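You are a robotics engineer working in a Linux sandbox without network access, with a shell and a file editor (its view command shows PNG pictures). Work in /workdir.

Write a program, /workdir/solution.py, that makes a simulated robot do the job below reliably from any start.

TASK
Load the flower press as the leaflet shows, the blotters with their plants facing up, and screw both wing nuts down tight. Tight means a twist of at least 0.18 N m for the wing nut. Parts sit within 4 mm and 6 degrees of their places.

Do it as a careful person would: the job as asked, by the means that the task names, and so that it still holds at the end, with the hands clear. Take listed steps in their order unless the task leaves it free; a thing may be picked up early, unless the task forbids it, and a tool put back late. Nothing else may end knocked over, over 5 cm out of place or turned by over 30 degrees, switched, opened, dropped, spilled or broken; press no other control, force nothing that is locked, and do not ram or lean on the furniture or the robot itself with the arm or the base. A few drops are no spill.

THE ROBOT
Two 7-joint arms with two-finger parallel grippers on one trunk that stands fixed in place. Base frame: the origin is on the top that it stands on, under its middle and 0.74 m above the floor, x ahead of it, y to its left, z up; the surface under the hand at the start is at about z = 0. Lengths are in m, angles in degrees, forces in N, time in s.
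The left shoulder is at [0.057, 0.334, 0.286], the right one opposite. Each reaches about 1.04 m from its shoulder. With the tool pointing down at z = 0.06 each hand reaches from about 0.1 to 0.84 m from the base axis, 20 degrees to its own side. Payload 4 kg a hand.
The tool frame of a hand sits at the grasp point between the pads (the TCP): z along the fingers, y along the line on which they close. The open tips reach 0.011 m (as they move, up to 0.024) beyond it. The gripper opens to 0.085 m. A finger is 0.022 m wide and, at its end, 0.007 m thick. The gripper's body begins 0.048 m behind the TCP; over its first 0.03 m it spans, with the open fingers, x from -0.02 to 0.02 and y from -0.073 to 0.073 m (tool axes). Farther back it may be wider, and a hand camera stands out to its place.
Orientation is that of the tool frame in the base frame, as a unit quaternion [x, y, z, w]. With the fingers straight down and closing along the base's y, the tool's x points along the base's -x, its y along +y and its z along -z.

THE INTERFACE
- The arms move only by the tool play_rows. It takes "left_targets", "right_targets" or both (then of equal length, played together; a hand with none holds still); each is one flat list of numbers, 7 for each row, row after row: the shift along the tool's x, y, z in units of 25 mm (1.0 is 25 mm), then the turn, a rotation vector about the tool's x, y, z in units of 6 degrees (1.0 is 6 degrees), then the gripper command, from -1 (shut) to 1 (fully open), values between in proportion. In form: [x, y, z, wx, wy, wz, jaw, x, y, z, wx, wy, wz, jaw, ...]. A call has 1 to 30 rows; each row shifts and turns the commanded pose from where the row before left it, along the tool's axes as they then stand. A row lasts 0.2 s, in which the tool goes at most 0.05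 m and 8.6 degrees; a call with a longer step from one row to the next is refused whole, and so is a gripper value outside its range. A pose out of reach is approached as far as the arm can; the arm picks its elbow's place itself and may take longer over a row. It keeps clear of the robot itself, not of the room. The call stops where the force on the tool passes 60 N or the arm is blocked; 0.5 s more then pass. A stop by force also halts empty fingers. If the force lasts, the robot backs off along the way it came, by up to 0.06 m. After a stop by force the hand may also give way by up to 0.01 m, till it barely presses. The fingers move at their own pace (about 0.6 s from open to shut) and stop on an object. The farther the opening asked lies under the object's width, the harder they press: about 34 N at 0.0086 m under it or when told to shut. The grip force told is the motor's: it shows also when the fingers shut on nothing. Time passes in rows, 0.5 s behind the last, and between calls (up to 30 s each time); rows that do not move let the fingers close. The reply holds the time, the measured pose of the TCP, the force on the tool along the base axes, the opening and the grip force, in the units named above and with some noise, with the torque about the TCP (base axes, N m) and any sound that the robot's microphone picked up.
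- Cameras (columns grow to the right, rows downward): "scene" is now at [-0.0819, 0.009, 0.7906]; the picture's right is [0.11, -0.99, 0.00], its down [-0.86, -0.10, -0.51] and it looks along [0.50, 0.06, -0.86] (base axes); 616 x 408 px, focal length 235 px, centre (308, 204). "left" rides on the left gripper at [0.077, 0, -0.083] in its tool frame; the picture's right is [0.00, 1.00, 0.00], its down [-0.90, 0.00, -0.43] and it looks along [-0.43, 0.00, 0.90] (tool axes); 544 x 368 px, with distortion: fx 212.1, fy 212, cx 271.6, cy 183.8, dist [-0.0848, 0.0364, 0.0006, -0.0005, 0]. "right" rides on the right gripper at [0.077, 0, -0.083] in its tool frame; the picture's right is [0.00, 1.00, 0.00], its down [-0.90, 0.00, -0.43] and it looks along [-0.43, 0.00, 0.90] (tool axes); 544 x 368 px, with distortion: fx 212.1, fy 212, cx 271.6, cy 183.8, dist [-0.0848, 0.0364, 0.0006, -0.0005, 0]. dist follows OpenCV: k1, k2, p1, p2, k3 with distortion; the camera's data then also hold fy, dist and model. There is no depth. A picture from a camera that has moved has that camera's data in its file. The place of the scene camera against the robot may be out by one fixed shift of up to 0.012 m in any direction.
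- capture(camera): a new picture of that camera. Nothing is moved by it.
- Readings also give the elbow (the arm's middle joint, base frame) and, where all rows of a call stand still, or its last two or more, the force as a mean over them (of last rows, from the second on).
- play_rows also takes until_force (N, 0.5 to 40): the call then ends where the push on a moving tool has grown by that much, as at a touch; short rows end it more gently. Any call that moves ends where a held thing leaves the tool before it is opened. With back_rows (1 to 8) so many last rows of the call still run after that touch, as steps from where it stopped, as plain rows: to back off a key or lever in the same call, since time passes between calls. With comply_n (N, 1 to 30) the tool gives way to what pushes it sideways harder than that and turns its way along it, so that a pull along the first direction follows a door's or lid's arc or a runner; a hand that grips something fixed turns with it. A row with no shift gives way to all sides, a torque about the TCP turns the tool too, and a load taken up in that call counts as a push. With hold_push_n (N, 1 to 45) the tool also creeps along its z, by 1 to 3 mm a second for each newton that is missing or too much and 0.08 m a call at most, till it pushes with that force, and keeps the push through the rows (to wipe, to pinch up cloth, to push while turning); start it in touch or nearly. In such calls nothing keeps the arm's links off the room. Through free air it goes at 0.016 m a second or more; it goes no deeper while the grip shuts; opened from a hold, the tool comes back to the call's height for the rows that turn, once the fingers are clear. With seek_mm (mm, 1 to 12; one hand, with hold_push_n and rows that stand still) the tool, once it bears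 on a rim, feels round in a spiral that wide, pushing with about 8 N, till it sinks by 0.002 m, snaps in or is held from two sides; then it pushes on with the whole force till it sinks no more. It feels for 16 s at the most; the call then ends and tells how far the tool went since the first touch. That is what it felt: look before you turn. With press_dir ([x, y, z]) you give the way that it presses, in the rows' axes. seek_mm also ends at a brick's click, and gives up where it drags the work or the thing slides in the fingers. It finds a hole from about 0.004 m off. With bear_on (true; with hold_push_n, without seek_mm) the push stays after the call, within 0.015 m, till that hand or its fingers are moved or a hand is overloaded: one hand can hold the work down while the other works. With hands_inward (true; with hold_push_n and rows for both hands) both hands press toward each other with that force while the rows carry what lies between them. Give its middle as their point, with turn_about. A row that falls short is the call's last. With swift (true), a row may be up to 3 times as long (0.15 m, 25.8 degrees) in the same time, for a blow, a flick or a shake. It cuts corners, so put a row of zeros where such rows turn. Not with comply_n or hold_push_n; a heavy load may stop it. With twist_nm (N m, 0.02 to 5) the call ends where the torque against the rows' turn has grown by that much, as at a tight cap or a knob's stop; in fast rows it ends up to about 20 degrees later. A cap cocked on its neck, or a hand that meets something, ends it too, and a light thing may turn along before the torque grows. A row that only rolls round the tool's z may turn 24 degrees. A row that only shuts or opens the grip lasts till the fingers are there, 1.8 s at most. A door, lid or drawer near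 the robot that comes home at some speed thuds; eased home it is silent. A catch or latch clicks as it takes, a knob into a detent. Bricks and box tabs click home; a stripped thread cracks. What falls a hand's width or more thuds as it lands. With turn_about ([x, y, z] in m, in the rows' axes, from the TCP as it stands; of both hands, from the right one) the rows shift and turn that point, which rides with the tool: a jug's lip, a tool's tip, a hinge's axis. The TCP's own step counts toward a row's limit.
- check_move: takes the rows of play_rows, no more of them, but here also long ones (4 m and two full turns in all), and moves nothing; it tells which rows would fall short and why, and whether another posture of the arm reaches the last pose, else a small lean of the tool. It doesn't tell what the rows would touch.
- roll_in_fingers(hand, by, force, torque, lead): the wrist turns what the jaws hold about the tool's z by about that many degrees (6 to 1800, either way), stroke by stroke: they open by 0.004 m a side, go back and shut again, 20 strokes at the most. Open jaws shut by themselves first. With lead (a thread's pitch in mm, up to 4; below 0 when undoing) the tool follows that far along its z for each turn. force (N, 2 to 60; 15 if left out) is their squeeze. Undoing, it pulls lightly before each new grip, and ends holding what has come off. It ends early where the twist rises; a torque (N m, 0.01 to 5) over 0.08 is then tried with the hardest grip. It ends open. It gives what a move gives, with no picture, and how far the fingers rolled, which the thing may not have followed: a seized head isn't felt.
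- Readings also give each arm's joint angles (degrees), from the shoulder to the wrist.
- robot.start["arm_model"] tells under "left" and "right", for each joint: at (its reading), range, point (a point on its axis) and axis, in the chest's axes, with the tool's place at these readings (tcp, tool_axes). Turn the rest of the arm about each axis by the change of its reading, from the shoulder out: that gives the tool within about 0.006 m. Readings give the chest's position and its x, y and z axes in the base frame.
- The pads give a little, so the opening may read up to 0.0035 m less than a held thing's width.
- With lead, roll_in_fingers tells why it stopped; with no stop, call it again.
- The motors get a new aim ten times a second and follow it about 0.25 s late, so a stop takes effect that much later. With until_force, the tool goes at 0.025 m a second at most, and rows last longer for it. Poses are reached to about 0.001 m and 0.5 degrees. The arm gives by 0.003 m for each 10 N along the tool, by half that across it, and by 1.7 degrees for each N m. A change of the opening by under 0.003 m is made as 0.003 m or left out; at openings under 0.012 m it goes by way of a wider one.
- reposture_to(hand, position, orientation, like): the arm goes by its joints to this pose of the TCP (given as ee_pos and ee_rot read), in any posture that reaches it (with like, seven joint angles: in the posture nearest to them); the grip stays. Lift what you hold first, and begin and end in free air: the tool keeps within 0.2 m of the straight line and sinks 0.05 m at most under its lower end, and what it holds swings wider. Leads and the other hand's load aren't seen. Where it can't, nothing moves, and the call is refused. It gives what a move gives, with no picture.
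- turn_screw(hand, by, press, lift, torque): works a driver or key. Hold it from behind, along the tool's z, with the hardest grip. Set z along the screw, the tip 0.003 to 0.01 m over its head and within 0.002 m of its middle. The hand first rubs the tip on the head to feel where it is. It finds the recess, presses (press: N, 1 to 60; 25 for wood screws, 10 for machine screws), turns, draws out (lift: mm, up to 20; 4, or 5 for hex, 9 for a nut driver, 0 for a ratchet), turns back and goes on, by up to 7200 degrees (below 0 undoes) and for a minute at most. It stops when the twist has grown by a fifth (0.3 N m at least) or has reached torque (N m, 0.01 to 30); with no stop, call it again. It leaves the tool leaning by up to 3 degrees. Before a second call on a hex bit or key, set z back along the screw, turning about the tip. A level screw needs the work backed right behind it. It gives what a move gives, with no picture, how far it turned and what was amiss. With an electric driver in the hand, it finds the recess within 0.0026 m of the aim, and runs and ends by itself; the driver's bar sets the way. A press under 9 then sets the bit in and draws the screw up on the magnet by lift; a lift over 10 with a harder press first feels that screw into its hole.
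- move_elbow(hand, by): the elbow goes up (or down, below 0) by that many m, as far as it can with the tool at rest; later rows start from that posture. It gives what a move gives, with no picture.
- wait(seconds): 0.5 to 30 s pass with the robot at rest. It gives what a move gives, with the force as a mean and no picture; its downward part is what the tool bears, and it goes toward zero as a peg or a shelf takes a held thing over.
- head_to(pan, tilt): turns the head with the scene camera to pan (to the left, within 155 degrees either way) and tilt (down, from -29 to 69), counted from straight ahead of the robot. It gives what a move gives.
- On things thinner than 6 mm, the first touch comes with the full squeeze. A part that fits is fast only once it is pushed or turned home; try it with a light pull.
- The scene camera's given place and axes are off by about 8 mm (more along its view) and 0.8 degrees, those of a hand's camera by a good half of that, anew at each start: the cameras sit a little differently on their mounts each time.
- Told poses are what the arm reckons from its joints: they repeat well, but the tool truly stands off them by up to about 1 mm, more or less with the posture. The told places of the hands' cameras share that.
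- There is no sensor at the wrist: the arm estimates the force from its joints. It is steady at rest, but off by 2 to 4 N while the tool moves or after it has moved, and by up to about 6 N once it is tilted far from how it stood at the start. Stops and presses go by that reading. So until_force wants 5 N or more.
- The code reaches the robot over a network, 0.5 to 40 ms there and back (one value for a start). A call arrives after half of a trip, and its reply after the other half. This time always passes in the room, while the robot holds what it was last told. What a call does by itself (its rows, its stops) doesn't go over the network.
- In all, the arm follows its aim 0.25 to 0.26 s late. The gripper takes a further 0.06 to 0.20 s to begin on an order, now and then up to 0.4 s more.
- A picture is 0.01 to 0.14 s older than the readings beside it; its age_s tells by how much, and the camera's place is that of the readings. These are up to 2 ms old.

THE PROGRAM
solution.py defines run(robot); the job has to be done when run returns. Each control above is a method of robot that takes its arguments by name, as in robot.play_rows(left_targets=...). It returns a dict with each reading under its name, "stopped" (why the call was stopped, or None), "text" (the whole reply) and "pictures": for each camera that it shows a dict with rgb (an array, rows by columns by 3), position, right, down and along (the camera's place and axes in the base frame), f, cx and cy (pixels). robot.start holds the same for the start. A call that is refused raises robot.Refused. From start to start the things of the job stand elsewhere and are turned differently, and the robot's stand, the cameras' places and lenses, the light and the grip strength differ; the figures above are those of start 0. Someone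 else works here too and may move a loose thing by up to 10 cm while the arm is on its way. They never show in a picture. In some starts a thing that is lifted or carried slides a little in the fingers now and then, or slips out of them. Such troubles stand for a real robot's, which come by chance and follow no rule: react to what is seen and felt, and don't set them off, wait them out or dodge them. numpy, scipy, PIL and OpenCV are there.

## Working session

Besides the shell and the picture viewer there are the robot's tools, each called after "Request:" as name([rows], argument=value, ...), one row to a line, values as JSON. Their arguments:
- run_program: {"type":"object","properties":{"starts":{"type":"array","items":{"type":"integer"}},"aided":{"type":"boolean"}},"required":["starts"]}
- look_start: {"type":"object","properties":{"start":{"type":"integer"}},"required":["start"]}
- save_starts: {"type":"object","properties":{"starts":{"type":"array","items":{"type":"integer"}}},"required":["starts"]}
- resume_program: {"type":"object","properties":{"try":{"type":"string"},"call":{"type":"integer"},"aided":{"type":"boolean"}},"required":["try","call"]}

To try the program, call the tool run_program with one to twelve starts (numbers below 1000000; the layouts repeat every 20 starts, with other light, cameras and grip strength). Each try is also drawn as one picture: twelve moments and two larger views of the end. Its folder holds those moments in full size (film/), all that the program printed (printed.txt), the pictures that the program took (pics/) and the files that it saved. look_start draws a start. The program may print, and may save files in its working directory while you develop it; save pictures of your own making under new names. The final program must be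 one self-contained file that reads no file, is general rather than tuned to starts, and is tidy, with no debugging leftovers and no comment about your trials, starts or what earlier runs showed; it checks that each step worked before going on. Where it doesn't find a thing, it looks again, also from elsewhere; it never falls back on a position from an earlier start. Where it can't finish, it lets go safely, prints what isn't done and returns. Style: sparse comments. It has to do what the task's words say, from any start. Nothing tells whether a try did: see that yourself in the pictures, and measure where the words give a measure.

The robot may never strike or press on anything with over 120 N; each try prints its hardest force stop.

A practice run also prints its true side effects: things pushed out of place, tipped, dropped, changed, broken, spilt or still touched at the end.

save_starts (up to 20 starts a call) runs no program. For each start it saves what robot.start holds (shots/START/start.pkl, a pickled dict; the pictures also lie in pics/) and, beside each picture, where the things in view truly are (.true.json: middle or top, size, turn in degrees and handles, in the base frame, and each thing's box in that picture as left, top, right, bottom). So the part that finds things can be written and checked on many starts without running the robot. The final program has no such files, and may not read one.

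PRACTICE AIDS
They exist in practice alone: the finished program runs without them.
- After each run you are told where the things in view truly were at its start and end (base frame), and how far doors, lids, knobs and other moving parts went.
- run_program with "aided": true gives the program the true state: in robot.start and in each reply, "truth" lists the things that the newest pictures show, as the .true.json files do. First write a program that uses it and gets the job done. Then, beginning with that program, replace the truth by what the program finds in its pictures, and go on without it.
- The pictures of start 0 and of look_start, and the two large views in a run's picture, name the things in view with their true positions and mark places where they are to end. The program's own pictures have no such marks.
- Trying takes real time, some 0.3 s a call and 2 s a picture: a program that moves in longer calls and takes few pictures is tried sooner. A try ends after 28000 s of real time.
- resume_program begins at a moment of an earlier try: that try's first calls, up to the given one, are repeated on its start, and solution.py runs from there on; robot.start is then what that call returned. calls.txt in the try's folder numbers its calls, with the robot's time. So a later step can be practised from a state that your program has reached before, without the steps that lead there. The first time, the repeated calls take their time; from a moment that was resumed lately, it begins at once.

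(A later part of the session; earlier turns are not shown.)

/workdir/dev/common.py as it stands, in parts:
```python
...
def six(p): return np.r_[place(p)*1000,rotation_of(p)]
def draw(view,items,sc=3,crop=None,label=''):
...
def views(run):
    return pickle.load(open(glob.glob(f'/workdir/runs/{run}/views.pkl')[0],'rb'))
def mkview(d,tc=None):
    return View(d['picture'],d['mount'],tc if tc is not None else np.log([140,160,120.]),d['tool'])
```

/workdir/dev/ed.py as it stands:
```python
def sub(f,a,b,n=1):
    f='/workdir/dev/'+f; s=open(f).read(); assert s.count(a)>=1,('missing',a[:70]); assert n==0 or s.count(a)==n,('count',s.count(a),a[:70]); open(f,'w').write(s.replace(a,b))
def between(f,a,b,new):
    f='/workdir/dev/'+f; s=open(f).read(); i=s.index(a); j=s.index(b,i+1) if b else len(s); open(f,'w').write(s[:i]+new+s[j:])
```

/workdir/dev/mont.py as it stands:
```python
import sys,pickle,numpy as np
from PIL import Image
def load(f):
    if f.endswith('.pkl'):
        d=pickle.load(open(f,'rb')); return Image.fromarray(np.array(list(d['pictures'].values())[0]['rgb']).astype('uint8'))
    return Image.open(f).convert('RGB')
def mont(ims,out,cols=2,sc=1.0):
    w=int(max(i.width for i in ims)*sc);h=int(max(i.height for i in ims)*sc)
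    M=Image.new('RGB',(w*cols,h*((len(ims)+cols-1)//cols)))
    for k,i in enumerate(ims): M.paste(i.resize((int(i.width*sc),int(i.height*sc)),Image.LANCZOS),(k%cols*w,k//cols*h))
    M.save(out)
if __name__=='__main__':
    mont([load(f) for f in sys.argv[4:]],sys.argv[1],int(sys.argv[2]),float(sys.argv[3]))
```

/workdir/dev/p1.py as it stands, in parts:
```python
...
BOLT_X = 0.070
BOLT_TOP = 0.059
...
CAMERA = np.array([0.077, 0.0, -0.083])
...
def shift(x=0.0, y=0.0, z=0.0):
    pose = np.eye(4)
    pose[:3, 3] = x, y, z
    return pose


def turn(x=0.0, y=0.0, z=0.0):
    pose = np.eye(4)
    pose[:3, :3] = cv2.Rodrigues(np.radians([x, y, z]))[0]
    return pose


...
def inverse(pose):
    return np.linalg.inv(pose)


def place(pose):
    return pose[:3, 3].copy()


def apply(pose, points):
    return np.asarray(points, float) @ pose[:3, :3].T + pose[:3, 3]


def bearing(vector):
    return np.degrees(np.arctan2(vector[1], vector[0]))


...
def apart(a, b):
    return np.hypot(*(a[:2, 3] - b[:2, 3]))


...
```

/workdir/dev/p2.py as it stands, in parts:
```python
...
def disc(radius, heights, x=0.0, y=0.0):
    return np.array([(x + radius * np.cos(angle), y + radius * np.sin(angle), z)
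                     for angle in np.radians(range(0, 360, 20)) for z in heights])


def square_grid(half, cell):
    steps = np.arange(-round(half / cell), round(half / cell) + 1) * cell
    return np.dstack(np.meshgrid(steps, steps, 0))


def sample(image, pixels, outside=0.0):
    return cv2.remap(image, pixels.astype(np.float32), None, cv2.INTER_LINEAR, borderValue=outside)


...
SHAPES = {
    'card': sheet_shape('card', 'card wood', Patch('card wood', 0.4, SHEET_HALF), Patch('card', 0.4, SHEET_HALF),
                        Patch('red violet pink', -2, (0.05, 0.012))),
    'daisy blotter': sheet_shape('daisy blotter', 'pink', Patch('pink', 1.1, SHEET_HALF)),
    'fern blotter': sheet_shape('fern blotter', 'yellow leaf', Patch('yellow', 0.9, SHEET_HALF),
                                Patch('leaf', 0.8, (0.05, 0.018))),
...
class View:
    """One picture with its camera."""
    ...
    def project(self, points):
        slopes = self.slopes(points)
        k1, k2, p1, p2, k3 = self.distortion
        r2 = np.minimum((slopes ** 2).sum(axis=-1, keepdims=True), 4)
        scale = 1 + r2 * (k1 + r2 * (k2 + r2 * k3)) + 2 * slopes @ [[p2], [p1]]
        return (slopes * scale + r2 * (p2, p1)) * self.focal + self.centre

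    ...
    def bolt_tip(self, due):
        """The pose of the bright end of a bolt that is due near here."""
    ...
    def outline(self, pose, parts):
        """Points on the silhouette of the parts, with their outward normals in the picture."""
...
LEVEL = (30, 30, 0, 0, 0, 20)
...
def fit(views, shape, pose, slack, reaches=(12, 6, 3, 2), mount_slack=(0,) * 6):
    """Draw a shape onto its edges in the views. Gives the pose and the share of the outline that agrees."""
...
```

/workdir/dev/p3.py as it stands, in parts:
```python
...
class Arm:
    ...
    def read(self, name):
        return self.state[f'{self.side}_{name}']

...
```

Request:
run_program(starts=[0,1,2,3], aided=true)

```text
start 0: the program ran to its end; ended at 1657 s after 1734 calls; force stops 0; side effects: none; picture: runs/016_start0/film.png
truly, at the start (base frame, m): corrugated card middle [0.56, 0.428, 0.016], turned -137.0 degrees; daisy blotter middle [0.255, 0.029, 0.016], turned -154.0 degrees; corrugated card middle [0.294, -0.052, 0.016], turned -154.0 degrees; fern blotter middle [0.622, 0.362, 0.016], turned -137.0 degrees; corrugated card middle [0.216, 0.11, 0.016], turned -154.0 degrees; press top board middle [0.683, 0.297, 0.02], turned -137.0 degrees; wing nut middle [0.427, 0.434, 0.009], turned 65.0 degrees; wing nut middle [0.413, 0.363, 0.009], turned 84.0 degrees; sheet rest middle [0.255, 0.029, 0.007], turned -154.0 degrees; flower press leaflet middle [0.655, 0.041, 0.133], turned -137.0 degrees; press bottom board middle [0.453, 0.198, 0.032], turned -135.0 degrees; six-sided mold tube middle [0.117, -0.088, 0.038], turned -143.0 degrees; round mold tube middle [0.163, -0.191, 0.038], turned -135.0 degrees; square mold tube middle [0.064, -0.156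, 0.038], turned -123.0 degrees; ark mast middle [0.725, 0.795, 0.068], turned -135.0 degrees; sheet rest middle [0.622, 0.362, 0.007], turned -137.0 degrees
truly, at the end (base frame, m): corrugated card middle [0.452, 0.198, 0.033], turned -135.0 degrees; daisy blotter middle [0.451, 0.198, 0.022], turned -135.0 degrees; corrugated card middle [0.451, 0.198, 0.019], turned -135.0 degrees; fern blotter middle [0.453, 0.197, 0.029], turned -135.0 degrees; press top board middle [0.451, 0.197, 0.041], turned -136.0 degrees; wing nut middle [0.407, 0.501, 0.009], turned 62.0 degrees; wing nut middle [0.412, 0.36, 0.009], turned 81.0 degrees; candle mold leaflet middle [0.133, -0.494, 0.133], turned -135.0 degrees; wick pin middle [-0.138, -0.491, 0.052], turned -135.0 degrees
Setback: the wing nut does not go onto the bolt
Setback: the wing nut does not go onto the bolt
Setback: the wing nut does not go onto the bolt
Setback: the wing nut does not go onto the bolt
Setback: the wing nut does not go onto the bolt
Setback: the wing nut does not go onto the bolt
Not done: set the first wing nut on its bolt; tighten the first wing nut; set the second wing nut on its bolt; tighten the second wing nut
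t 1656.7 calls 1734 pics 157

start 1: the program ran to its end; ended at 1014 s after 729 calls; force stops 0; side effects: none; picture: runs/016_start1/film.png
truly, at the start (base frame, m): corrugated card middle [0.553, 0.426, 0.016], turned -135.0 degrees; daisy blotter middle [0.259, 0.07, 0.016], turned -144.0 degrees; corrugated card middle [0.312, -0.004, 0.016], turned -144.0 degrees; fern blotter middle [0.617, 0.362, 0.016], turned -135.0 degrees; corrugated card middle [0.207, 0.143, 0.016], turned -144.0 degrees; press top board middle [0.432, 0.483, 0.006], turned -167.0 degrees; wing nut middle [0.475, 0.072, 0.009], turned 147.0 degrees; wing nut middle [0.581, 0.205, 0.009], turned -138.0 degrees; sheet rest middle [0.259, 0.07, 0.007], turned -144.0 degrees; press bottom board middle [0.453, 0.198, 0.032], turned -135.0 degrees; flower press leaflet middle [0.653, 0.042, 0.133], turned -137.0 degrees; sheet rest middle [0.617, 0.362, 0.007], turned -135.0 degrees; six-sided mold tube middle [0.117, -0.088, 0.038], turned -143.0 degrees; round mold tube middle [0.163, -0.191, 0.038], turned -135.0 degrees; square mold tube middle [0.064, -0.156, 0.038], turned -123.0 degrees
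truly, at the end (base frame, m): corrugated card middle [0.453, 0.197, 0.033], turned -136.0 degrees; daisy blotter middle [0.453, 0.197, 0.022], turned -135.0 degrees; corrugated card middle [0.454, 0.198, 0.019], turned -135.0 degrees; fern blotter middle [0.453, 0.196, 0.029], turned -135.0 degrees; corrugated card middle [0.454, 0.197, 0.026], turned -135.0 degrees; press top board middle [0.453, 0.196, 0.041], turned -136.0 degrees; wing nut middle [0.403, 0.149, 0.056], turned 97.0 degrees; wing nut middle [0.502, 0.247, 0.056], turned 92.0 degrees; candle mold leaflet middle [0.133, -0.494, 0.133], turned -135.0 degrees; wick pin middle [-0.138, -0.491, 0.052], turned -135.0 degrees
The press is loaded and both wing nuts are tight.
t 1014.1 calls 729 pics 58

start 2: the program ran to its end; ended at 982 s after 670 calls; force stops 0; side effects: none; picture: runs/016_start2/film.png
truly, at the start (base frame, m): corrugated card middle [0.229, 0.233, 0.016], turned -88.0 degrees; daisy blotter middle [0.272, -0.227, 0.016], turned -80.0 degrees; corrugated card middle [0.361, -0.212, 0.016], turned -80.0 degrees; fern blotter middle [0.319, 0.236, 0.016], turned -88.0 degrees; corrugated card middle [0.183, -0.242, 0.016], turned -80.0 degrees; press top board middle [0.39, 0.333, 0.015], turned -59.0 degrees; wing nut middle [0.087, 0.135, 0.009], turned 83.0 degrees; wing nut middle [0.178, -0.12, 0.009], turned 97.0 degrees; press bottom board middle [0.33, 0.01, 0.032], turned -90.0 degrees; flower press leaflet middle [0.602, 0.01, 0.133], turned -91.0 degrees; sheet rest middle [0.272, -0.227, 0.007], turned -80.0 degrees; sheet rest middle [0.319, 0.236, 0.007], turned -88.0 degrees; six-sided mold tube middle [0.295, -0.43, 0.038], turned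 -98.0 degrees; round mold tube middle [0.4, -0.47, 0.038], turned -90.0 degrees
truly, at the end (base frame, m): corrugated card middle [0.329, 0.01, 0.033], turned -90.0 degrees; daisy blotter middle [0.329, 0.011, 0.022], turned -90.0 degrees; corrugated card middle [0.33, 0.008, 0.019], turned -89.0 degrees; fern blotter middle [0.329, 0.011, 0.029], turned -90.0 degrees; corrugated card middle [0.33, 0.011, 0.026], turned -90.0 degrees; press top board middle [0.329, 0.011, 0.041], turned -90.0 degrees; wing nut middle [0.33, 0.08, 0.056], turned -35.0 degrees; wing nut middle [0.33, -0.06, 0.056], turned 54.0 degrees; ark mast middle [0.1, 0.625, 0.068], turned -90.0 degrees; mast stand middle [0.1, 0.625, 0.011], turned -90.0 degrees; purple peg doll middle [-0.03, 0.655, 0.027], turned 180.0 degrees; blue peg doll middle [-0.03, 0.735, 0.027], turned 180.0 degrees; wooden giraffe middle [0.04, 0.867, 0.042], turned -88.0 degrees; wick bar middle [0.225, -0.725, 0.007], turned -87.0 degrees; wooden sheep middle [-0.035, 0.889, 0.02], turned -97.0 degrees; ark leaflet middle [0.394, 0.8, 0.133], turned -90.0 degrees
The press is loaded and both wing nuts are tight.
t 981.6 calls 670 pics 53

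start 3: the program ran to its end; ended at 1002 s after 682 calls; force stops 0; side effects: none; picture: runs/016_start3/film.png
truly, at the start (base frame, m): corrugated card middle [0.479, 0.412, 0.016], turned -119.0 degrees; daisy blotter middle [0.243, -0.033, 0.016], turned -135.0 degrees; corrugated card middle [0.307, -0.097, 0.016], turned -135.0 degrees; fern blotter middle [0.558, 0.368, 0.016], turned -119.0 degrees; corrugated card middle [0.18, 0.031, 0.016], turned -135.0 degrees; press top board middle [0.525, 0.113, 0.006], turned -139.0 degrees; wing nut middle [0.317, 0.207, 0.009], turned 9.0 degrees; wing nut middle [0.145, 0.19, 0.009], turned -54.0 degrees; flower press leaflet middle [0.597, -0.035, 0.133], turned -137.0 degrees; sheet rest middle [0.243, -0.033, 0.007], turned -135.0 degrees; sheet rest middle [0.558, 0.368, 0.007], turned -119.0 degrees; ark mast middle [0.689, 0.76, 0.068], turned -135.0 degrees; press bottom board middle [0.417, 0.163, 0.032], turned -135.0 degrees; mast stand middle [0.689, 0.76, 0.011], turned -135.0 degrees; purple peg doll middle [0.619, 0.873, 0.027], turned 135.0 degrees; six-sided mold tube middle [0.081, -0.124, 0.038], turned -143.0 degrees
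truly, at the end (base frame, m): corrugated card middle [0.419, 0.162, 0.033], turned -135.0 degrees; daisy blotter middle [0.418, 0.163, 0.022], turned -136.0 degrees; corrugated card middle [0.419, 0.163, 0.019], turned -136.0 degrees; fern blotter middle [0.419, 0.162, 0.029], turned -135.0 degrees; corrugated card middle [0.418, 0.164, 0.026], turned -135.0 degrees; press top board middle [0.419, 0.163, 0.041], turned -135.0 degrees; wing nut middle [0.368, 0.114, 0.056], turned -122.0 degrees; wing nut middle [0.467, 0.212, 0.056], turned 143.0 degrees; candle mold leaflet middle [0.098, -0.529, 0.133], turned -135.0 degrees; wick pin middle [-0.173, -0.527, 0.052], turned -135.0 degrees
The press is loaded and both wing nuts are tight.
t 1002.2 calls 682 pics 57
```

```bash
cd /workdir/runs; cat > ../dev/L <<'EOF'
#!/bin/bash
# L run pattern [width]
grep -hE "$2" /workdir/runs/$1/log.txt | sed -E 's/ j \[[^]]*\]//; s/corrugated |press top //; s/ +/ /g' | cut -c1-${3:-190}
EOF
chmod +x ../dev/L; for s in 0 1 2 3; do ../dev/L 016_start$s "calibrated"; ../dev/L 016_start$s "middle" | awk '{printf "%s ",$3}'; echo; done;  sed -n '/STEP -1/,$p' 016_start0/log.txt | grep -v "call .* play_rows" | sed -E 's/ j \[[^]]*\]//; s/ +/ /g' | cut -c1-180 | head -36; for s in 1 2 3; do echo; grep -A6 bolt_tip 016_start$s/log.txt | grep "bolt_tip\|lower" | cut -c1-200; done
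```

```text
 46.3 calibrated left 0.86 (452.4 196.3 0.0 yaw 45.1 tilt 0.0) [ 1.58 -1.01 -6.03 -0.37 -0.14 -0.27] leaflet (660.8 40.6 0.0 yaw -136.2 tilt 0.0)
 88.9 calibrated right 0.92 (451.6 199.1 0.0 yaw 45.1 tilt 0.0) [ 0.9 -5.05 0.19 -0.2 -0.03 -0.05] leaflet (657.6 44.1 0.0 yaw -136.2 tilt 0.0)
-0.90 1.20 1.71 0.38 0.55 -0.53 -0.35 0.90 
 65.9 calibrated left 0.86 (452.4 196.3 0.0 yaw 45.1 tilt 0.0) [ 2.78 -3.47 0.78 0.15 0.01 -0.06] leaflet (662.3 44.4 0.0 yaw -136.5 tilt 0.0)
 110.3 calibrated right 0.92 (451.2 198.7 0.0 yaw 45.0 tilt 0.0) [ 2.17 0.55 15.74 -0.16 0.05 -0.2 ] leaflet (664.6 51.8 0.0 yaw -136.5 tilt 0.0)
-1.61 0.70 1.53 -0.25 0.70 -0.25 -0.13 0.85 
 51.9 calibrated left 0.94 (329.7 10.8 0.0 yaw 89.9 tilt 0.0) [ 0.75 -0.54 0.62 -0.6 0.36 0.12] leaflet (605.3 16.1 0.0 yaw -90.6 tilt 0.0)
 91.7 calibrated right 0.94 (332.2 9.9 0.0 yaw 90.1 tilt 0.0) [-0.77 0.49 3.37 -0.32 0.76 -0.24] leaflet (607.7 14.2 0.0 yaw -90.9 tilt 0.0)
1.61 2.38 0.03 0.03 -0.58 0.30 0.13 -0.70 
 48.0 calibrated left 0.91 (418.4 161.3 0.0 yaw 45.0 tilt 0.0) [-1.11 -1.61 -1.25 -0.11 -0.4 -0.04] leaflet (603.6 -36.3 0.0 yaw -137.2 tilt 0.0)
 88.9 calibrated right 0.93 (416.8 163.2 0.0 yaw 45.0 tilt 0.0) [ 4.29 2.49 8.86 0.28 -0.08 0.07] leaflet (602.8 -32.4 0.0 yaw -136.6 tilt 0.0)
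-1.81 -0.35 1.56 0.25 0.60 0.15 0.10 0.38 
 368.5 STEP -1 call 331
 368.5 choose left for (425.7 437.7 0.0 yaw 0.0 tilt 0.0) grasp (425.7 437.7 27.3 yaw 0.0 lean 0.0) roll -16 give roll 13 cost 0.0
 373.6 look 39 left (426.0 437.3 71.8 yaw -0.1 lean 0.4) gap 0.0851 call 337
 373.6 locate wing nut (427.8 432.5 0.0 yaw 66.3 tilt 0.0) q 0.87 TRUE wing nut [0.427, 0.434, 0.009] yaw 65.0 tilt 0 z [0.0, 0.018]
 373.6 choose left for (427.8 432.5 0.0 yaw 66.3 tilt 0.0) grasp (427.8 432.5 27.3 yaw 66.3 lean 0.0) roll 51 give roll 13 cost 0.0
 379.1 look 40 left (428.4 432.7 71.8 yaw 66.2 lean 0.5) gap 0.0851 call 343
 379.1 locate wing nut (427.5 432.9 0.0 yaw 65.6 tilt 0.0) q 0.98 TRUE wing nut [0.427, 0.434, 0.009] yaw 65.0 tilt 0 z [0.0, 0.018]
 379.1 choose left for (427.5 432.9 0.0 yaw 65.6 tilt 0.0) grasp (427.5 432.9 27.3 yaw 65.6 lean 0.0) roll 50 give roll 13 cost 0.0
 387.8 lower True (427.7 433.2 27.9 yaw 65.3 lean 0.1) miss [ 0.35 0.06 -0.6 0.1 0.06 0.26] F [-2.0, 0.4, 0.1]
 389.6 grip 0.0000 0.0123 33.5
 392.4 look 41 left (427.4 433.3 57.0 yaw 65.3 lean 0.1) gap 0.0123 call 357
 397.8 look 42 left (402.2 146.8 125.7 yaw -15.1 lean 0.1) gap 0.0123 call 361
 397.8 bolt_tip (406.2 145.4 59.0 yaw -14.9 tilt 0.0) c 0.24 in tool [3.4 0.39 0.01] TRUE wing nut [0.404, 0.147, 0.107] yaw -16.0 tilt 0 z [0.099, 0.116]
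 404.3 look 43 left (406.3 145.6 90.6 yaw -15.1 lean 0.1) gap 0.0123 call 369
 405.8 lower False (407.9 144.7 85.1 yaw -15.1 lean 0.1) miss [ 1.48 0.16 -4.9 -0.08 0.05 -0.11] F [-0.7, -0.2, 0.5]
 418.2 look 44 left (407.9 144.8 91.0 yaw -15.1 lean 0.0) gap 0.0123 call 385
 419.4 lower True (408.8 144.4 84.3 yaw -15.1 lean 0.3) miss [ 1.03 0.22 -4.1 -0.18 0.18 -0.11] F [-0.8, -2.0, 8.9]
 426.5 look 45 left (405.2 145.6 90.6 yaw -15.1 lean 0.0) gap 0.0123 call 395
 428.0 lower False (405.9 145.3 85.5 yaw -15.1 lean 0.0) miss [ 0.8 0.1 -5.3 -0.1 -0.06 -0.11] F [0.5, 1.7, 2.1]
 440.4 look 46 left (407.5 146.5 90.5 yaw -15.1 lean 0.3) gap 0.0123 call 411
 441.5 lower True (407.4 146.1 84.7 yaw -15.1 lean 0.5) miss [-0.06 0.15 -4.5 -0.04 0.39 -0.11] F [-1.9, 1.6, 10.9]
 448.6 look 47 left (405.7 144.4 90.9 yaw -15.1 lean 0.2) gap 0.0123 call 421
 450.2 lower False (406.2 144.1 85.3 yaw -15.1 lean 0.2) miss [ 0.69 -0.03 -5.1 -0.19 0.07 -0.11] F [-0.9, 0.8, 1.1]
 460.1 look 48 left (406.4 146.5 90.7 yaw -15.1 lean 0.2) gap 0.0123 call 434
 461.8 lower False (406.9 146.2 85.2 yaw -15.1 lean 0.2) miss [ 0.83 0.18 -5. -0.19 0.07 -0.11] F [-1.9, -0.1, 2.7]
 468.9 look 49 left (406.7 143.9 90.6 yaw -15.1 lean 0.5) gap 0.0123 call 444
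 470.1 lower True (407.6 143.5 84.5 yaw -15.1 lean 0.3) miss [ 0.8 0.19 -4.3 0.16 0.14 -0.11] F [-2.0, 0.9, 11.5]
 482.4 look 50 left (408.9 144.2 90.6 yaw -15.5 lean 0.2) gap 0.0123 call 460
 483.6 lower True (409.8 144.9 84.3 yaw -15.5 lean 0.2) miss [ 0.74 -0.52 -4.1 -0.07 0.17 0.34] F [-0.9, 0.7, 10.6]
 493.3 look 51 left (404.1 146.0 90.3 yaw -15.1 lean 0.1) gap 0.0123 call 473
 494.5 lower True (405.0 145.9 85.2 yaw -15.1 lean 0.2) miss [ 0.89 -0.25 -5. -0.07 0.17 -0.11] F [-1.8, 2.1, 11.8]
 504.3 look 52 left (408.6 146.4 90.7 yaw -15.1 lean 0.1) gap 0.0123 call 486
 505.4 lower True (409.4 146.4 84.5 yaw -15.1 lean 0.0) miss [ 0.71 -0.08 -4.3 -0.1 -0.06 -0.11] F [-3.0, 1.7, 9.7]
 517.8 look 53 left (404.0 144.0 90.7 yaw -15.5 lean 0.1) gap 0.0123 call 502
 519.3 lower False (404.8 143.7 85.7 yaw -15.5 lean 0.1) miss [ 0.52 0.14 -5.5 0.02 -0.08 0.34] F [-1.5, -1.8, 1.8]
 529.0 look 54 left (407.1 147.7 90.9 yaw -14.9 lean 0.1) gap 0.0123 call 515

 421.6   bolt_tip (406.2 145.2 59.0 yaw -14.9 tilt 0.0) c 0.33 in tool [3.35 0.62 0.57] TRUE wing nut [0.401, 0.147, 0.107] yaw 164.0 tilt 0 z [0.098, 0.116]
 427.0   lower False (403.7 145.6 86.4 yaw -14.6 lean 9.7) miss [ 1.15  0.25 -5.79  0.28 -0.23  0.03] F [0.6, -1.2, 1.5]
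 435.7   lower False (405.7 145.1 86.1 yaw -14.6 lean 10.2) miss [ 1.75  0.23 -5.38 -0.    0.27  0.01] F [1.7, -1.6, 1.3]
 729.4   bolt_tip (504.9 244.2 59.0 yaw -14.9 tilt 0.0) c 0.06 in tool [3.4  0.81 0.01] TRUE wing nut [0.503, 0.245, 0.107] yaw 165.0 tilt 0 z [0.098, 0.116]
 742.4   lower True (502.4 245.8 84.8 yaw -14.7 lean 0.4) miss [ 1.06 -0.08 -5.5  -0.09  0.1  -0.04] F [-0.6, -1.0, 11.1]
 748.6   lower False (503.4 245.6 85.0 yaw -14.7 lean 0.2) miss [ 0.67 -0.15 -5.7   0.01 -0.03 -0.04] F [0.2, -0.2, 1.4]

 433.1   bolt_tip (329.3 -59.6 59.0 yaw 119.9 tilt 0.0) c 0.35 in tool [ 0.2  0.4 -0. ] TRUE wing nut [0.33, -0.06, 0.108] yaw 120.0 tilt 0 z [0.099, 0.117]
 440.9   lower True (329.3 -59.6 80.6 yaw -59.7 lean 0.3) miss [-0.01  0.1  -0.1   0.06 -0.17 -0.24] F [0.1, -0.2, 0.7]
 458.3   lower True (329.7 -58.9 80.7 yaw -60.3 lean 0.3) miss [-0.21 -0.23  0.1  -0.02 -0.26  0.15] F [-0.6, -0.8, 2.8]
 727.2   bolt_tip (332.2 80.6 59.0 yaw 60.1 tilt 0.0) c 0.25 in tool [ 0.6 -0.2 -0. ] TRUE wing nut [0.331, 0.079, 0.108] yaw 59.0 tilt 1 z [0.099, 0.117]
 734.9   lower True (331.6 80.6 80.6 yaw 60.0 lean 0.4) miss [ 0.29 -0.48 -0.2  -0.33  0.1  -0.12] F [0.3, 0.8, 0.7]
 747.0   lower True (331.8 79.6 80.2 yaw 59.9 lean 0.2) miss [-0.41 -0.05  0.6   0.11 -0.2   0.2 ] F [0.3, 0.1, -0.9]

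 389.4   bolt_tip (369.2 111.8 59.0 yaw -45.0 tilt 0.0) c 0.12 in tool [ 0.2 -0.2 -0. ] TRUE wing nut [0.367, 0.114, 0.108] yaw -45.0 tilt 0 z [0.099, 0.117]
 397.2   lower True (369.8 112.1 79.8 yaw -44.8 lean 0.2) miss [ 0.33 -0.54 -0.    0.08 -0.1  -0.04] F [-1.2, -1.1, -1.2]
 406.7   lower True (369.1 112.2 80.8 yaw -44.8 lean 0.2) miss [-0.16 -0.42  0.   -0.15 -0.06 -0.2 ] F [0.7, -1.1, -1.4]
 730.2   bolt_tip (467.0 212.0 59.0 yaw 45.0 tilt 0.0) c 0.25 in tool [ 0.01  1.   -0.  ] TRUE wing nut [0.466, 0.212, 0.107] yaw -135.0 tilt 0 z [0.098, 0.116]
 743.5   lower True (464.9 210.2 81.7 yaw 44.5 lean 9.8) miss [-0.12 -0.42 -0.13 -0.22  0.06  0.14] F [-1.6, -1.0, 0.5]
 755.4   lower True (465.8 212.7 80.4 yaw 44.9 lean 0.3) miss [-0.34 -0.36  0.4   0.19 -0.17  0.1 ] F [-0.9, -1.2, 2.2]
```

```bash
cd /workdir/dev && cat > t_bolt.py <<'EOF'
from common import *
import re
ims=[]
for run in sorted(glob.glob('/workdir/runs/'+sys.argv[1]+'_start*')):
    V=views(run.split('/')[-1]); L=open(run+'/log.txt').read()
    P={m[0]:shift(float(m[1])/1000,float(m[2])/1000)@turn(z=float(m[3])) for m in re.findall(r'calibrated (\w+) \S+ \((\S+) (\S+) \S+ yaw (\S+)',L)}
    for n,side in re.findall(r'look (\d+) (\w+) .*\n.*bolt_tip',L)[:2]:
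        v=mkview(V[int(n)]); due=min((P[side]@shift(s*BOLT_X,0,BOLT_TOP) for s in (-1,1)),key=lambda p:apart(p,v.tool))
        tip,c=v.bolt_tip(due); d=v.tool[:3,:3].T@(place(tip)-place(due))*1000
        print(run[-8:],n,d,round(c,2)); ims.append(draw(v,[(tip,[disc(.0022,[0])])],8,(250,300),f'{run[-8:]} {n}'))
for n in (1,2,3,4,5): ims.append(Image.fromarray(np.uint8(V[n]['picture']['rgb'])).crop((241,190,303,265)).resize((250,300)))
mont(ims,'/tmp/m.png',6)
EOF
python3 t_bolt.py 016
```

```text
6_start0 42 [3.47 0.38 0.01] 0.24
6_start0 61 [3.47 0.41 0.02] 0.25
6_start1 42 [3.42 0.4  0.58] 0.32
6_start1 53 [3.34 1.02 0.01] 0.06
6_start2 42 [ 0.25  0.37 -0.  ] 0.35
6_start2 50 [ 0.62 -0.13 -0.  ] 0.25
6_start3 43 [ 0.2 -0.2 -0. ] 0.12
6_start3 54 [ 0.01  1.   -0.  ] 0.25
```

View /tmp/m.png

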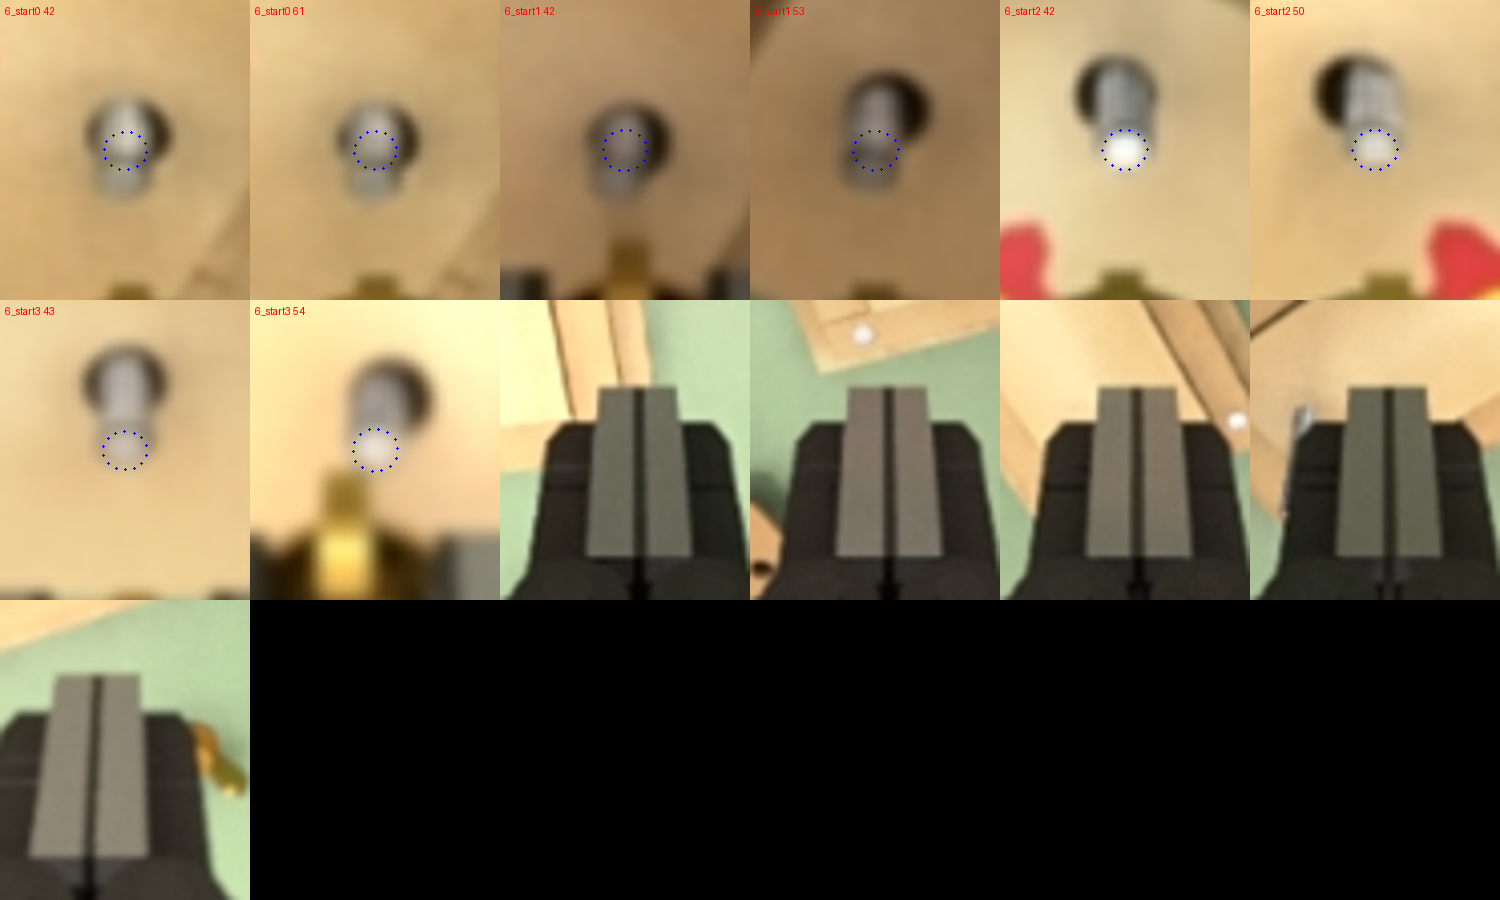

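```bash
cd /workdir/dev && cat > /tmp/e.py <<'EOF'
import sys; sys.path.insert(0,'/workdir/dev')
from ed import *
between('p2.py','    def bolt_tip(','    def outline(','''    def bolt_tip(self, due):
        """The pose of the end of a bolt that is due near here, and how clearly its grey stands out from the wood."""
        stencil, eye = square_grid(0.009, 0.0002), place(inverse(due) @ self.told)
        red, _, blue = np.moveaxis(sample(self.rgb + 1, self.project(apply(due, stencil)), (1, 1, 1)), 2, 0)
        steel = (blue - np.median(blue / red) * red) / (red + 0.3 * np.median(red))
        shank = np.array([np.linalg.norm(stencil - eye * (1, 1, 0) * depth / (eye[2] + depth), axis=2)
                          for depth in np.arange(0.0007, 0.012, 0.001)])
        distance = np.where(shank.argmin(axis=0) < 5, shank.min(axis=0), 1)
        inside, around = distance < 0.0028, abs(distance - 0.0036) < 0.0007
        contrast = cv2.filter2D(steel, -1, inside / inside.sum() - around / around.sum())
        contrast *= np.linalg.norm(stencil, axis=2) < 0.0025
        best = np.unravel_index(contrast.argmax(), contrast.shape)
        return due @ shift(*stencil[best]), contrast[best]

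    def finger_middle(self):
        """How far to the side of the tool's axis the slit between the shut fingers is seen."""
        across = np.linspace(-0.003, 0.003, 121)
        lines = [[(0.011, y, z) for y in across] for z in np.arange(0.005, 0.02, 0.001)]
        shade = sample(self.logs[..., 1], self.project(apply(self.tool, lines))).mean(axis=0)
        return np.average(across, weights=shade <= (shade.min() + np.median(shade)) / 2)

''')
EOF
python3 /tmp/e.py; sed -i 's/^for n in (1,2,3,4,5).*//' t_bolt.py; sed -i 's/^    for n,side in re/    print("middle",[round(mkview(V[n]).finger_middle()*1000,2) for n in range(1,9)])\n&/' t_bolt.py; python3 t_bolt.py 016; for s in 0 1 2 3; do echo; ./L 016_start$s "reseat" 75 | awk 'NR%3==1' | head -7; done
```

```text
middle [np.float64(-2.38), np.float64(-0.2), np.float64(0.75), np.float64(-1.12), np.float64(-0.52), np.float64(-1.22), np.float64(-1.05), np.float64(0.18)]
6_start0 42 [2.41 0.23 0.  ] 0.11
6_start0 61 [2.4  0.25 0.01] 0.1
middle [np.float64(-1.23), np.float64(-2.2), np.float64(-1.0), np.float64(-2.16), np.float64(-1.83), np.float64(-2.62), np.float64(-2.4), np.float64(-1.88)]
6_start1 42 [ 1.25 -0.19  0.21] 0.09
6_start1 53 [2.3  0.42 0.01] 0.1
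middle [np.float64(0.48), np.float64(0.05), np.float64(-1.38), np.float64(-1.55), np.float64(-1.35), np.float64(-0.8), np.float64(-0.9), np.float64(-1.68)]
6_start2 42 [ 0.25  0.37 -0.  ] 0.13
6_start2 50 [ 0.96 -0.33 -0.01] 0.13
middle [np.float64(-0.02), np.float64(1.75), np.float64(2.75), np.float64(2.35), np.float64(-2.82), np.float64(1.31), np.float64(2.63), np.float64(-1.56)]
6_start3 43 [ 0.6 -0.2  0. ] 0.09
6_start3 54 [ 0.01  0.8  -0.  ] 0.13

 114.5 reseat 1.02 q 0.84 n 1 [ 0.27 0.81 -0.16 0.15 0.09 0.14] (450.6 199.
 152.5 reseat 1.04 q 0.91 n 1 [ 0.15 0.58 -1.52 0.02 0.79 -0.02] (451.0 200
 189.8 reseat 1.30 q 0.87 n 89 [-0.45 0.77 -0.28 0.34 0.06 0.36] (449.9 199
 263.6 reseat 1.09 q 1.00 n 1 [ 0.5 -0.84 -0.9 -0.18 0.35 -0.01] (452.5 196
 303.2 reseat 0.85 q 0.85 n 1 [ 0.13 -0.7 0.05 0.02 -0.05 0.11] (452.8 195.
 351.8 reseat 0.74 q 0.99 n 1 [ 0.02 -0.61 -0.76 0.19 0.6 0.08] (453.4 195.

 137.7 reseat 0.58 q 0.86 n 1 [ 0.01 0.49 -0.75 -0.06 0.14 -0.04] (451.1 19
 179.3 reseat 1.02 q 0.86 n 89 [ 0.02 0.53 -1.14 -0.01 0.53 0.23] (450.5 19
 218.9 reseat 0.94 q 0.92 n 1 [ 0.75 0.4 0.27 -0.07 0.12 0.12] (451.8 199.2
 284.1 reseat 1.57 q 0.99 n 1 [ 0.89 -1.11 -1.44 0.06 0.36 -0. ] (452.6 196
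 326.1 reseat 1.73 q 0.84 n 89 [ 0.86 -1.49 -0.18 -0.03 -0.03 0. ] (453.2 1
 370.4 reseat 1.24 q 0.95 n 1 [-0.42 -1.09 -0.36 -0.3 0.49 -0.02] (452.7 19

 119.2 reseat 0.73 q 0.84 n 1 [ 0.54 -0.45 -0.13 -0.13 -0.1 -0.03] (333.1 1
 188.0 reseat 0.18 q 0.93 n 1 [-0.07 0.06 -0.32 0.02 -0.02 0.06] (329.1 10.
 227.2 reseat 0.34 q 0.85 n 1 [-0.23 0.19 0.24 0. -0.12 0.02] (329.7 10.0 1
 265.3 reseat 0.63 q 1.00 n 1 [-0.11 -0.03 -0.72 -0.01 -0.48 -0.38] (329.3 
 327.0 reseat 1.17 q 0.85 n 1 [-0.13 -0.67 0.33 -0.05 0.05 0.4 ] (331.9 9.3
 385.6 reseat 1.36 q 0.90 n 1 [-1.26 0.35 -0.13 -0.39 -0.23 -0.12] (329.6 9

 115.9 reseat 0.55 q 0.82 n 89 [-0.35 0.38 -0.34 -0.15 0.19 -0.03] (416.3 1
 155.7 reseat 0.91 q 0.92 n 1 [-0.58 0.31 -1.28 -0.03 0.5 -0.05] (416.0 162
 193.9 reseat 0.72 q 0.85 n 1 [-0.37 0.38 -0.34 0.03 0.31 -0.19] (416.3 163
 258.3 reseat 2.08 q 0.99 n 1 [ 0.61 -1.33 -1.17 -0.08 0.34 0.52] (420.1 16
 298.7 reseat 2.06 q 0.91 n 1 [ 1.37 -1.5 0.18 0.16 -0.07 0.03] (421.1 160.
 312.4 reseat 0.12 q 0.78 n 89 [ 0.08 0.03 0.04 0.18 -0.11 0.03] (418.4 161
 357.7 reseat 0.83 q 0.97 n 1 [ 0.82 -0.04 0.01 -0.08 0.15 -0.04] (419.1 16
```

View /tmp/m.png

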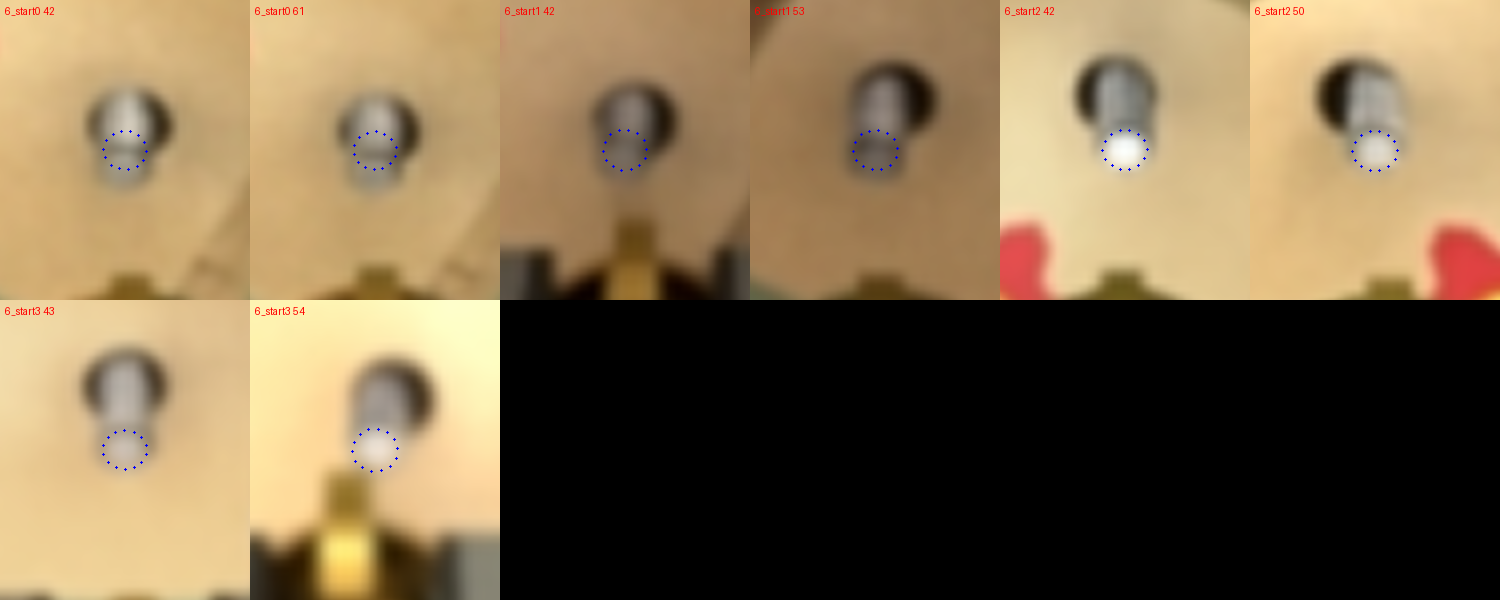

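```bash
cd /workdir/dev && cat > /tmp/t.py <<'EOF'
import sys; sys.path.insert(0,'/workdir/dev')
from common import *
for run in ('013_start0','016_start3'):
  V=views(run)
  for n in list(range(1,9))+([9,10,11,13,25,26,28,30,31,73,108,109,110,116] if run[2]=='3' else []):
    v=mkview(V[n]); d=place(v.told)-apply(v.tool,CAMERA)
    print(n,'yaw %5.0f'%bearing(v.tool[:,0]),six(inverse(v.tool)@v.told),'base offset',d*1000)
print(V[1]['picture'].keys(), V[1]['picture']['position'], V[1]['picture']['right'])
EOF
python3 /tmp/t.py
```

```text
1 yaw  -138 [ 77.74  -1.47 -82.4  -20.03 -19.89  88.37] base offset [ 0.44 -1.59 -0.6 ]
2 yaw   -58 [ 78.42   0.87 -82.25 -20.04 -19.98  88.39] base offset [ 0.02 -1.66 -0.75]
3 yaw    22 [ 76.37   1.94 -82.05 -19.99 -20.09  88.35] base offset [ 0.16 -2.03 -0.94]
4 yaw   102 [ 75.32  -0.27 -82.44 -19.94 -20.05  88.33] base offset [ 0.09 -1.7  -0.56]
5 yaw   -67 [ 76.2    0.36 -83.61 -20.07 -19.97  88.4 ] base offset [-0.65  0.59  0.61]
6 yaw    13 [ 76.77  -0.4  -83.59 -20.03 -20.14  88.36] base offset [-0.32  0.34  0.58]
7 yaw    93 [ 77.46  -0.26 -83.48 -19.96 -19.95  88.4 ] base offset [-0.29  0.44  0.48]
8 yaw   173 [ 77.37   0.28 -83.75 -19.92 -19.93  88.28] base offset [-0.34  0.32  0.75]
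9 yaw    24 [ 76.79  -0.45 -83.6  -19.99 -20.09  88.36] base offset [-0.37  0.33  0.6 ]
10 yaw    45 [ 76.97  -0.46 -83.78 -19.95 -20.07  88.37] base offset [-0.35  0.3   0.77]
11 yaw    45 [ 76.97  -0.46 -83.38 -19.95 -20.07  88.39] base offset [-0.35  0.3   0.37]
13 yaw    45 [ 76.82  -0.44 -83.78 -19.92 -20.1   88.36] base offset [-0.44  0.18  0.78]
25 yaw    42 [ 75.91   1.34 -82.34 -19.96 -20.03  88.34] base offset [ 0.08 -1.73 -0.66]
26 yaw    45 [ 75.88   1.18 -82.16 -20.08 -20.11  88.39] base offset [ 0.04 -1.63 -0.84]
28 yaw    45 [ 75.8    1.28 -82.24 -19.91 -20.05  88.36] base offset [ 0.05 -1.76 -0.75]
30 yaw    45 [ 75.8    1.33 -82.4  -19.96 -20.    88.33] base offset [ 0.09 -1.79 -0.6 ]
31 yaw    42 [ 75.96   1.31 -82.14 -19.99 -20.14  88.27] base offset [ 0.11 -1.67 -0.86]
73 yaw    42 [ 75.94   1.23 -82.29 -19.95 -20.11  88.35] base offset [ 0.04 -1.63 -0.71]
108 yaw     0 [ 76.9    1.87 -82.46 -19.96 -20.04  88.42] base offset [-0.1  -1.87 -0.54]
109 yaw    65 [ 75.53   0.63 -82.07 -20.09 -20.03  88.27] base offset [-0.06 -1.6  -0.93]
110 yaw   -15 [ 77.33   1.73 -82.1  -20.07 -20.01  88.39] base offset [-0.12 -1.76 -0.89]
116 yaw   -15 [ 77.29   1.55 -82.15 -20.1  -19.99  88.41] base offset [-0.11 -1.58 -0.85]
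1 yaw  -142 [ 76.82  -1.64 -82.49 -19.91 -20.06  88.41] base offset [ 1.15 -1.19 -0.51]
2 yaw   -62 [ 78.36   0.08 -82.27 -19.89 -20.02  88.38] base offset [ 0.56 -1.25 -0.73]
3 yaw    18 [ 77.11   1.65 -82.62 -19.96 -19.89  88.4 ] base offset [ 0.62 -1.53 -0.38]
4 yaw    98 [ 75.24   0.42 -82.41 -20.09 -19.93  88.37] base offset [ 0.66 -1.68 -0.58]
5 yaw   -66 [ 76.29   0.14 -83.18 -19.99 -20.04  88.35] base offset [-0.41  0.59  0.18]
6 yaw    14 [ 76.2   -0.47 -83.48 -20.   -19.9   88.43] base offset [-0.89  0.26  0.48]
7 yaw    94 [ 77.17  -0.83 -83.2  -20.04 -19.98  88.44] base offset [-0.84  0.11  0.2 ]
8 yaw   174 [ 77.54   0.01 -83.65 -20.02 -20.04  88.47] base offset [-0.54  0.06  0.65]
dict_keys(['position', 'right', 'down', 'along', 'f', 'cx', 'cy', 'fy', 'dist', 'model', 'age_s', 'rgb']) [0.34 0.17 0.21] [-0.61  0.79 -0.  ]
```

```bash
cd /workdir/dev && cat > /tmp/e.py <<'EOF'
import sys; sys.path.insert(0,'/workdir/dev')
from ed import *
between('p2.py','''        red, _, blue = np.moveaxis(sample(self.rgb + 1''','        contrast *= ','''        steel = sample(self.logs[..., 2] - self.logs[..., 0], self.project(apply(due, stencil)))
        from_rim = stencil - eye * (1, 1, 0) * 0.0007 / eye[2]
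        radius = np.where(from_rim @ eye < 0, np.linalg.norm(from_rim, axis=2), 1)
        inside, around = abs(radius - 0.0022) < 0.0006, abs(radius - 0.0034) < 0.0006
        contrast = cv2.filter2D(steel, -1, inside / inside.sum() - around / around.sum())
''')
EOF
python3 /tmp/e.py; cat > t_bolt.py <<'EOF'
from common import *
import re
ims=[]
def mk(d,mount):
    p=dict(d['picture']); R=np.transpose([p[a] for a in ('right','down','along')]); T=d['tool']@d['fix']
    p['position']=place(T)+R@(0,-.0338,-.1081); return View(p,mount,np.log([140,160,120.]),T)
for run in sorted(glob.glob('/workdir/runs/016_start*')):
    V=views(run.split('/')[-1]); L=open(run+'/log.txt').read()
    P={m[0]:shift(float(m[1])/1000,float(m[2])/1000)@turn(z=float(m[3])) for m in re.findall(r'calibrated (\w+) \S+ \((\S+) (\S+) \S+ yaw (\S+)',L)}
    mids=np.array(re.findall(r'middle (\S+)',L),float).reshape(2,4); M={}
    for n,side in re.findall(r'look (\d+) (\w+)',L): V[int(n)]['fix']=shift(y=-np.median(mids[int(side=='right')])/1000*(int(n)>8))
    for side,ns in (('left',(1,2,3,4)),('right',(5,6,7,8))):
        vs=[mk(V[n],np.eye(4)) for n in ns]
        P[side],q=fit(vs,SHAPES['press'],P[side],LEVEL,(20,10,5,3,2),(8,8,8,.7,.7,.7)); M[side]=vs[0].mount
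        print(side,six(P[side]),round(q,2),six(M[side]),'middle',np.array([v.finger_middle() for v in vs])*1000)
    for n,side in re.findall(r'look (\d+) (\w+) .*\n.*bolt_tip',L)[:2]:
        v=mk(V[int(n)],M[side]); due=min((P[side]@shift(s*BOLT_X,0,BOLT_TOP) for s in (-1,1)),key=lambda p:apart(p,v.tool))
        tip,c=v.bolt_tip(due); d=v.tool[:3,:3].T@(place(tip)-place(due))*1000
        print(run[-8:],n,d,round(c,2)); ims.append(draw(v,[(tip,[disc(.0022,[0])])],8,(180,220),f'{run[-8:]} {n}'))
mont(ims,'/tmp/m.png',8)
EOF
python3 t_bolt.py
```

```text
left [452.13 197.81   0.     0.     0.    45.08] 0.87 [ 1.44 -1.08 -5.22 -0.34 -0.09 -0.25] middle [0.13 0.33 0.45 0.13]
right [452.23 198.39   0.     0.     0.    45.16] 0.92 [ 0.77 -4.53 -0.16 -0.17  0.02 -0.07] middle [-0.02  0.28  0.28  0.3 ]
6_start0 42 [ 1.27 -0.2   0.  ] 0.13
6_start0 61 [ 1.09 -0.29  0.01] 0.11
left [452.15 198.07   0.     0.     0.    45.02] 0.85 [ 2.89 -3.45  1.6   0.19 -0.07  0.01] middle [ 0.1   0.    0.05 -0.1 ]
right [451.61 198.17   0.     0.     0.    45.04] 0.94 [ 1.85  0.55 15.45 -0.22  0.1  -0.17] middle [0.38 0.08 0.33 0.05]
6_start1 42 [ 1.89 -0.5   0.32] 0.13
6_start1 53 [2.4  0.25 0.01] 0.13
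left [330.28  10.09   0.     0.     0.    89.96] 0.94 [ 0.75 -0.52  1.27 -0.57  0.37  0.06] middle [0.98 0.93 0.8  0.65]
right [331.77  10.17   0.     0.     0.    89.97] 0.94 [-0.69  1.12  3.08 -0.24  0.68 -0.13] middle [-0.17 -0.45 -0.38 -0.45]
6_start2 42 [ 0.94  0.77 -0.  ] 0.14
6_start2 50 [ 1.04 -0.6  -0.01] 0.16
left [417.46 162.83   0.     0.     0.    45.03] 0.93 [-1.08 -1.3  -0.5  -0.05 -0.42 -0.04] middle [-0.07 -0.1  -0.32 -0.07]
right [417.41 162.96   0.     0.     0.    45.04] 0.93 [3.68 3.14 8.53 0.34 0.   0.09] middle [ 0.08  0.18 -0.1   0.2 ]
6_start3 43 [ 1.2 -0.2  0. ] 0.12
6_start3 54 [-0.39  0.   -0.07] 0.16
```

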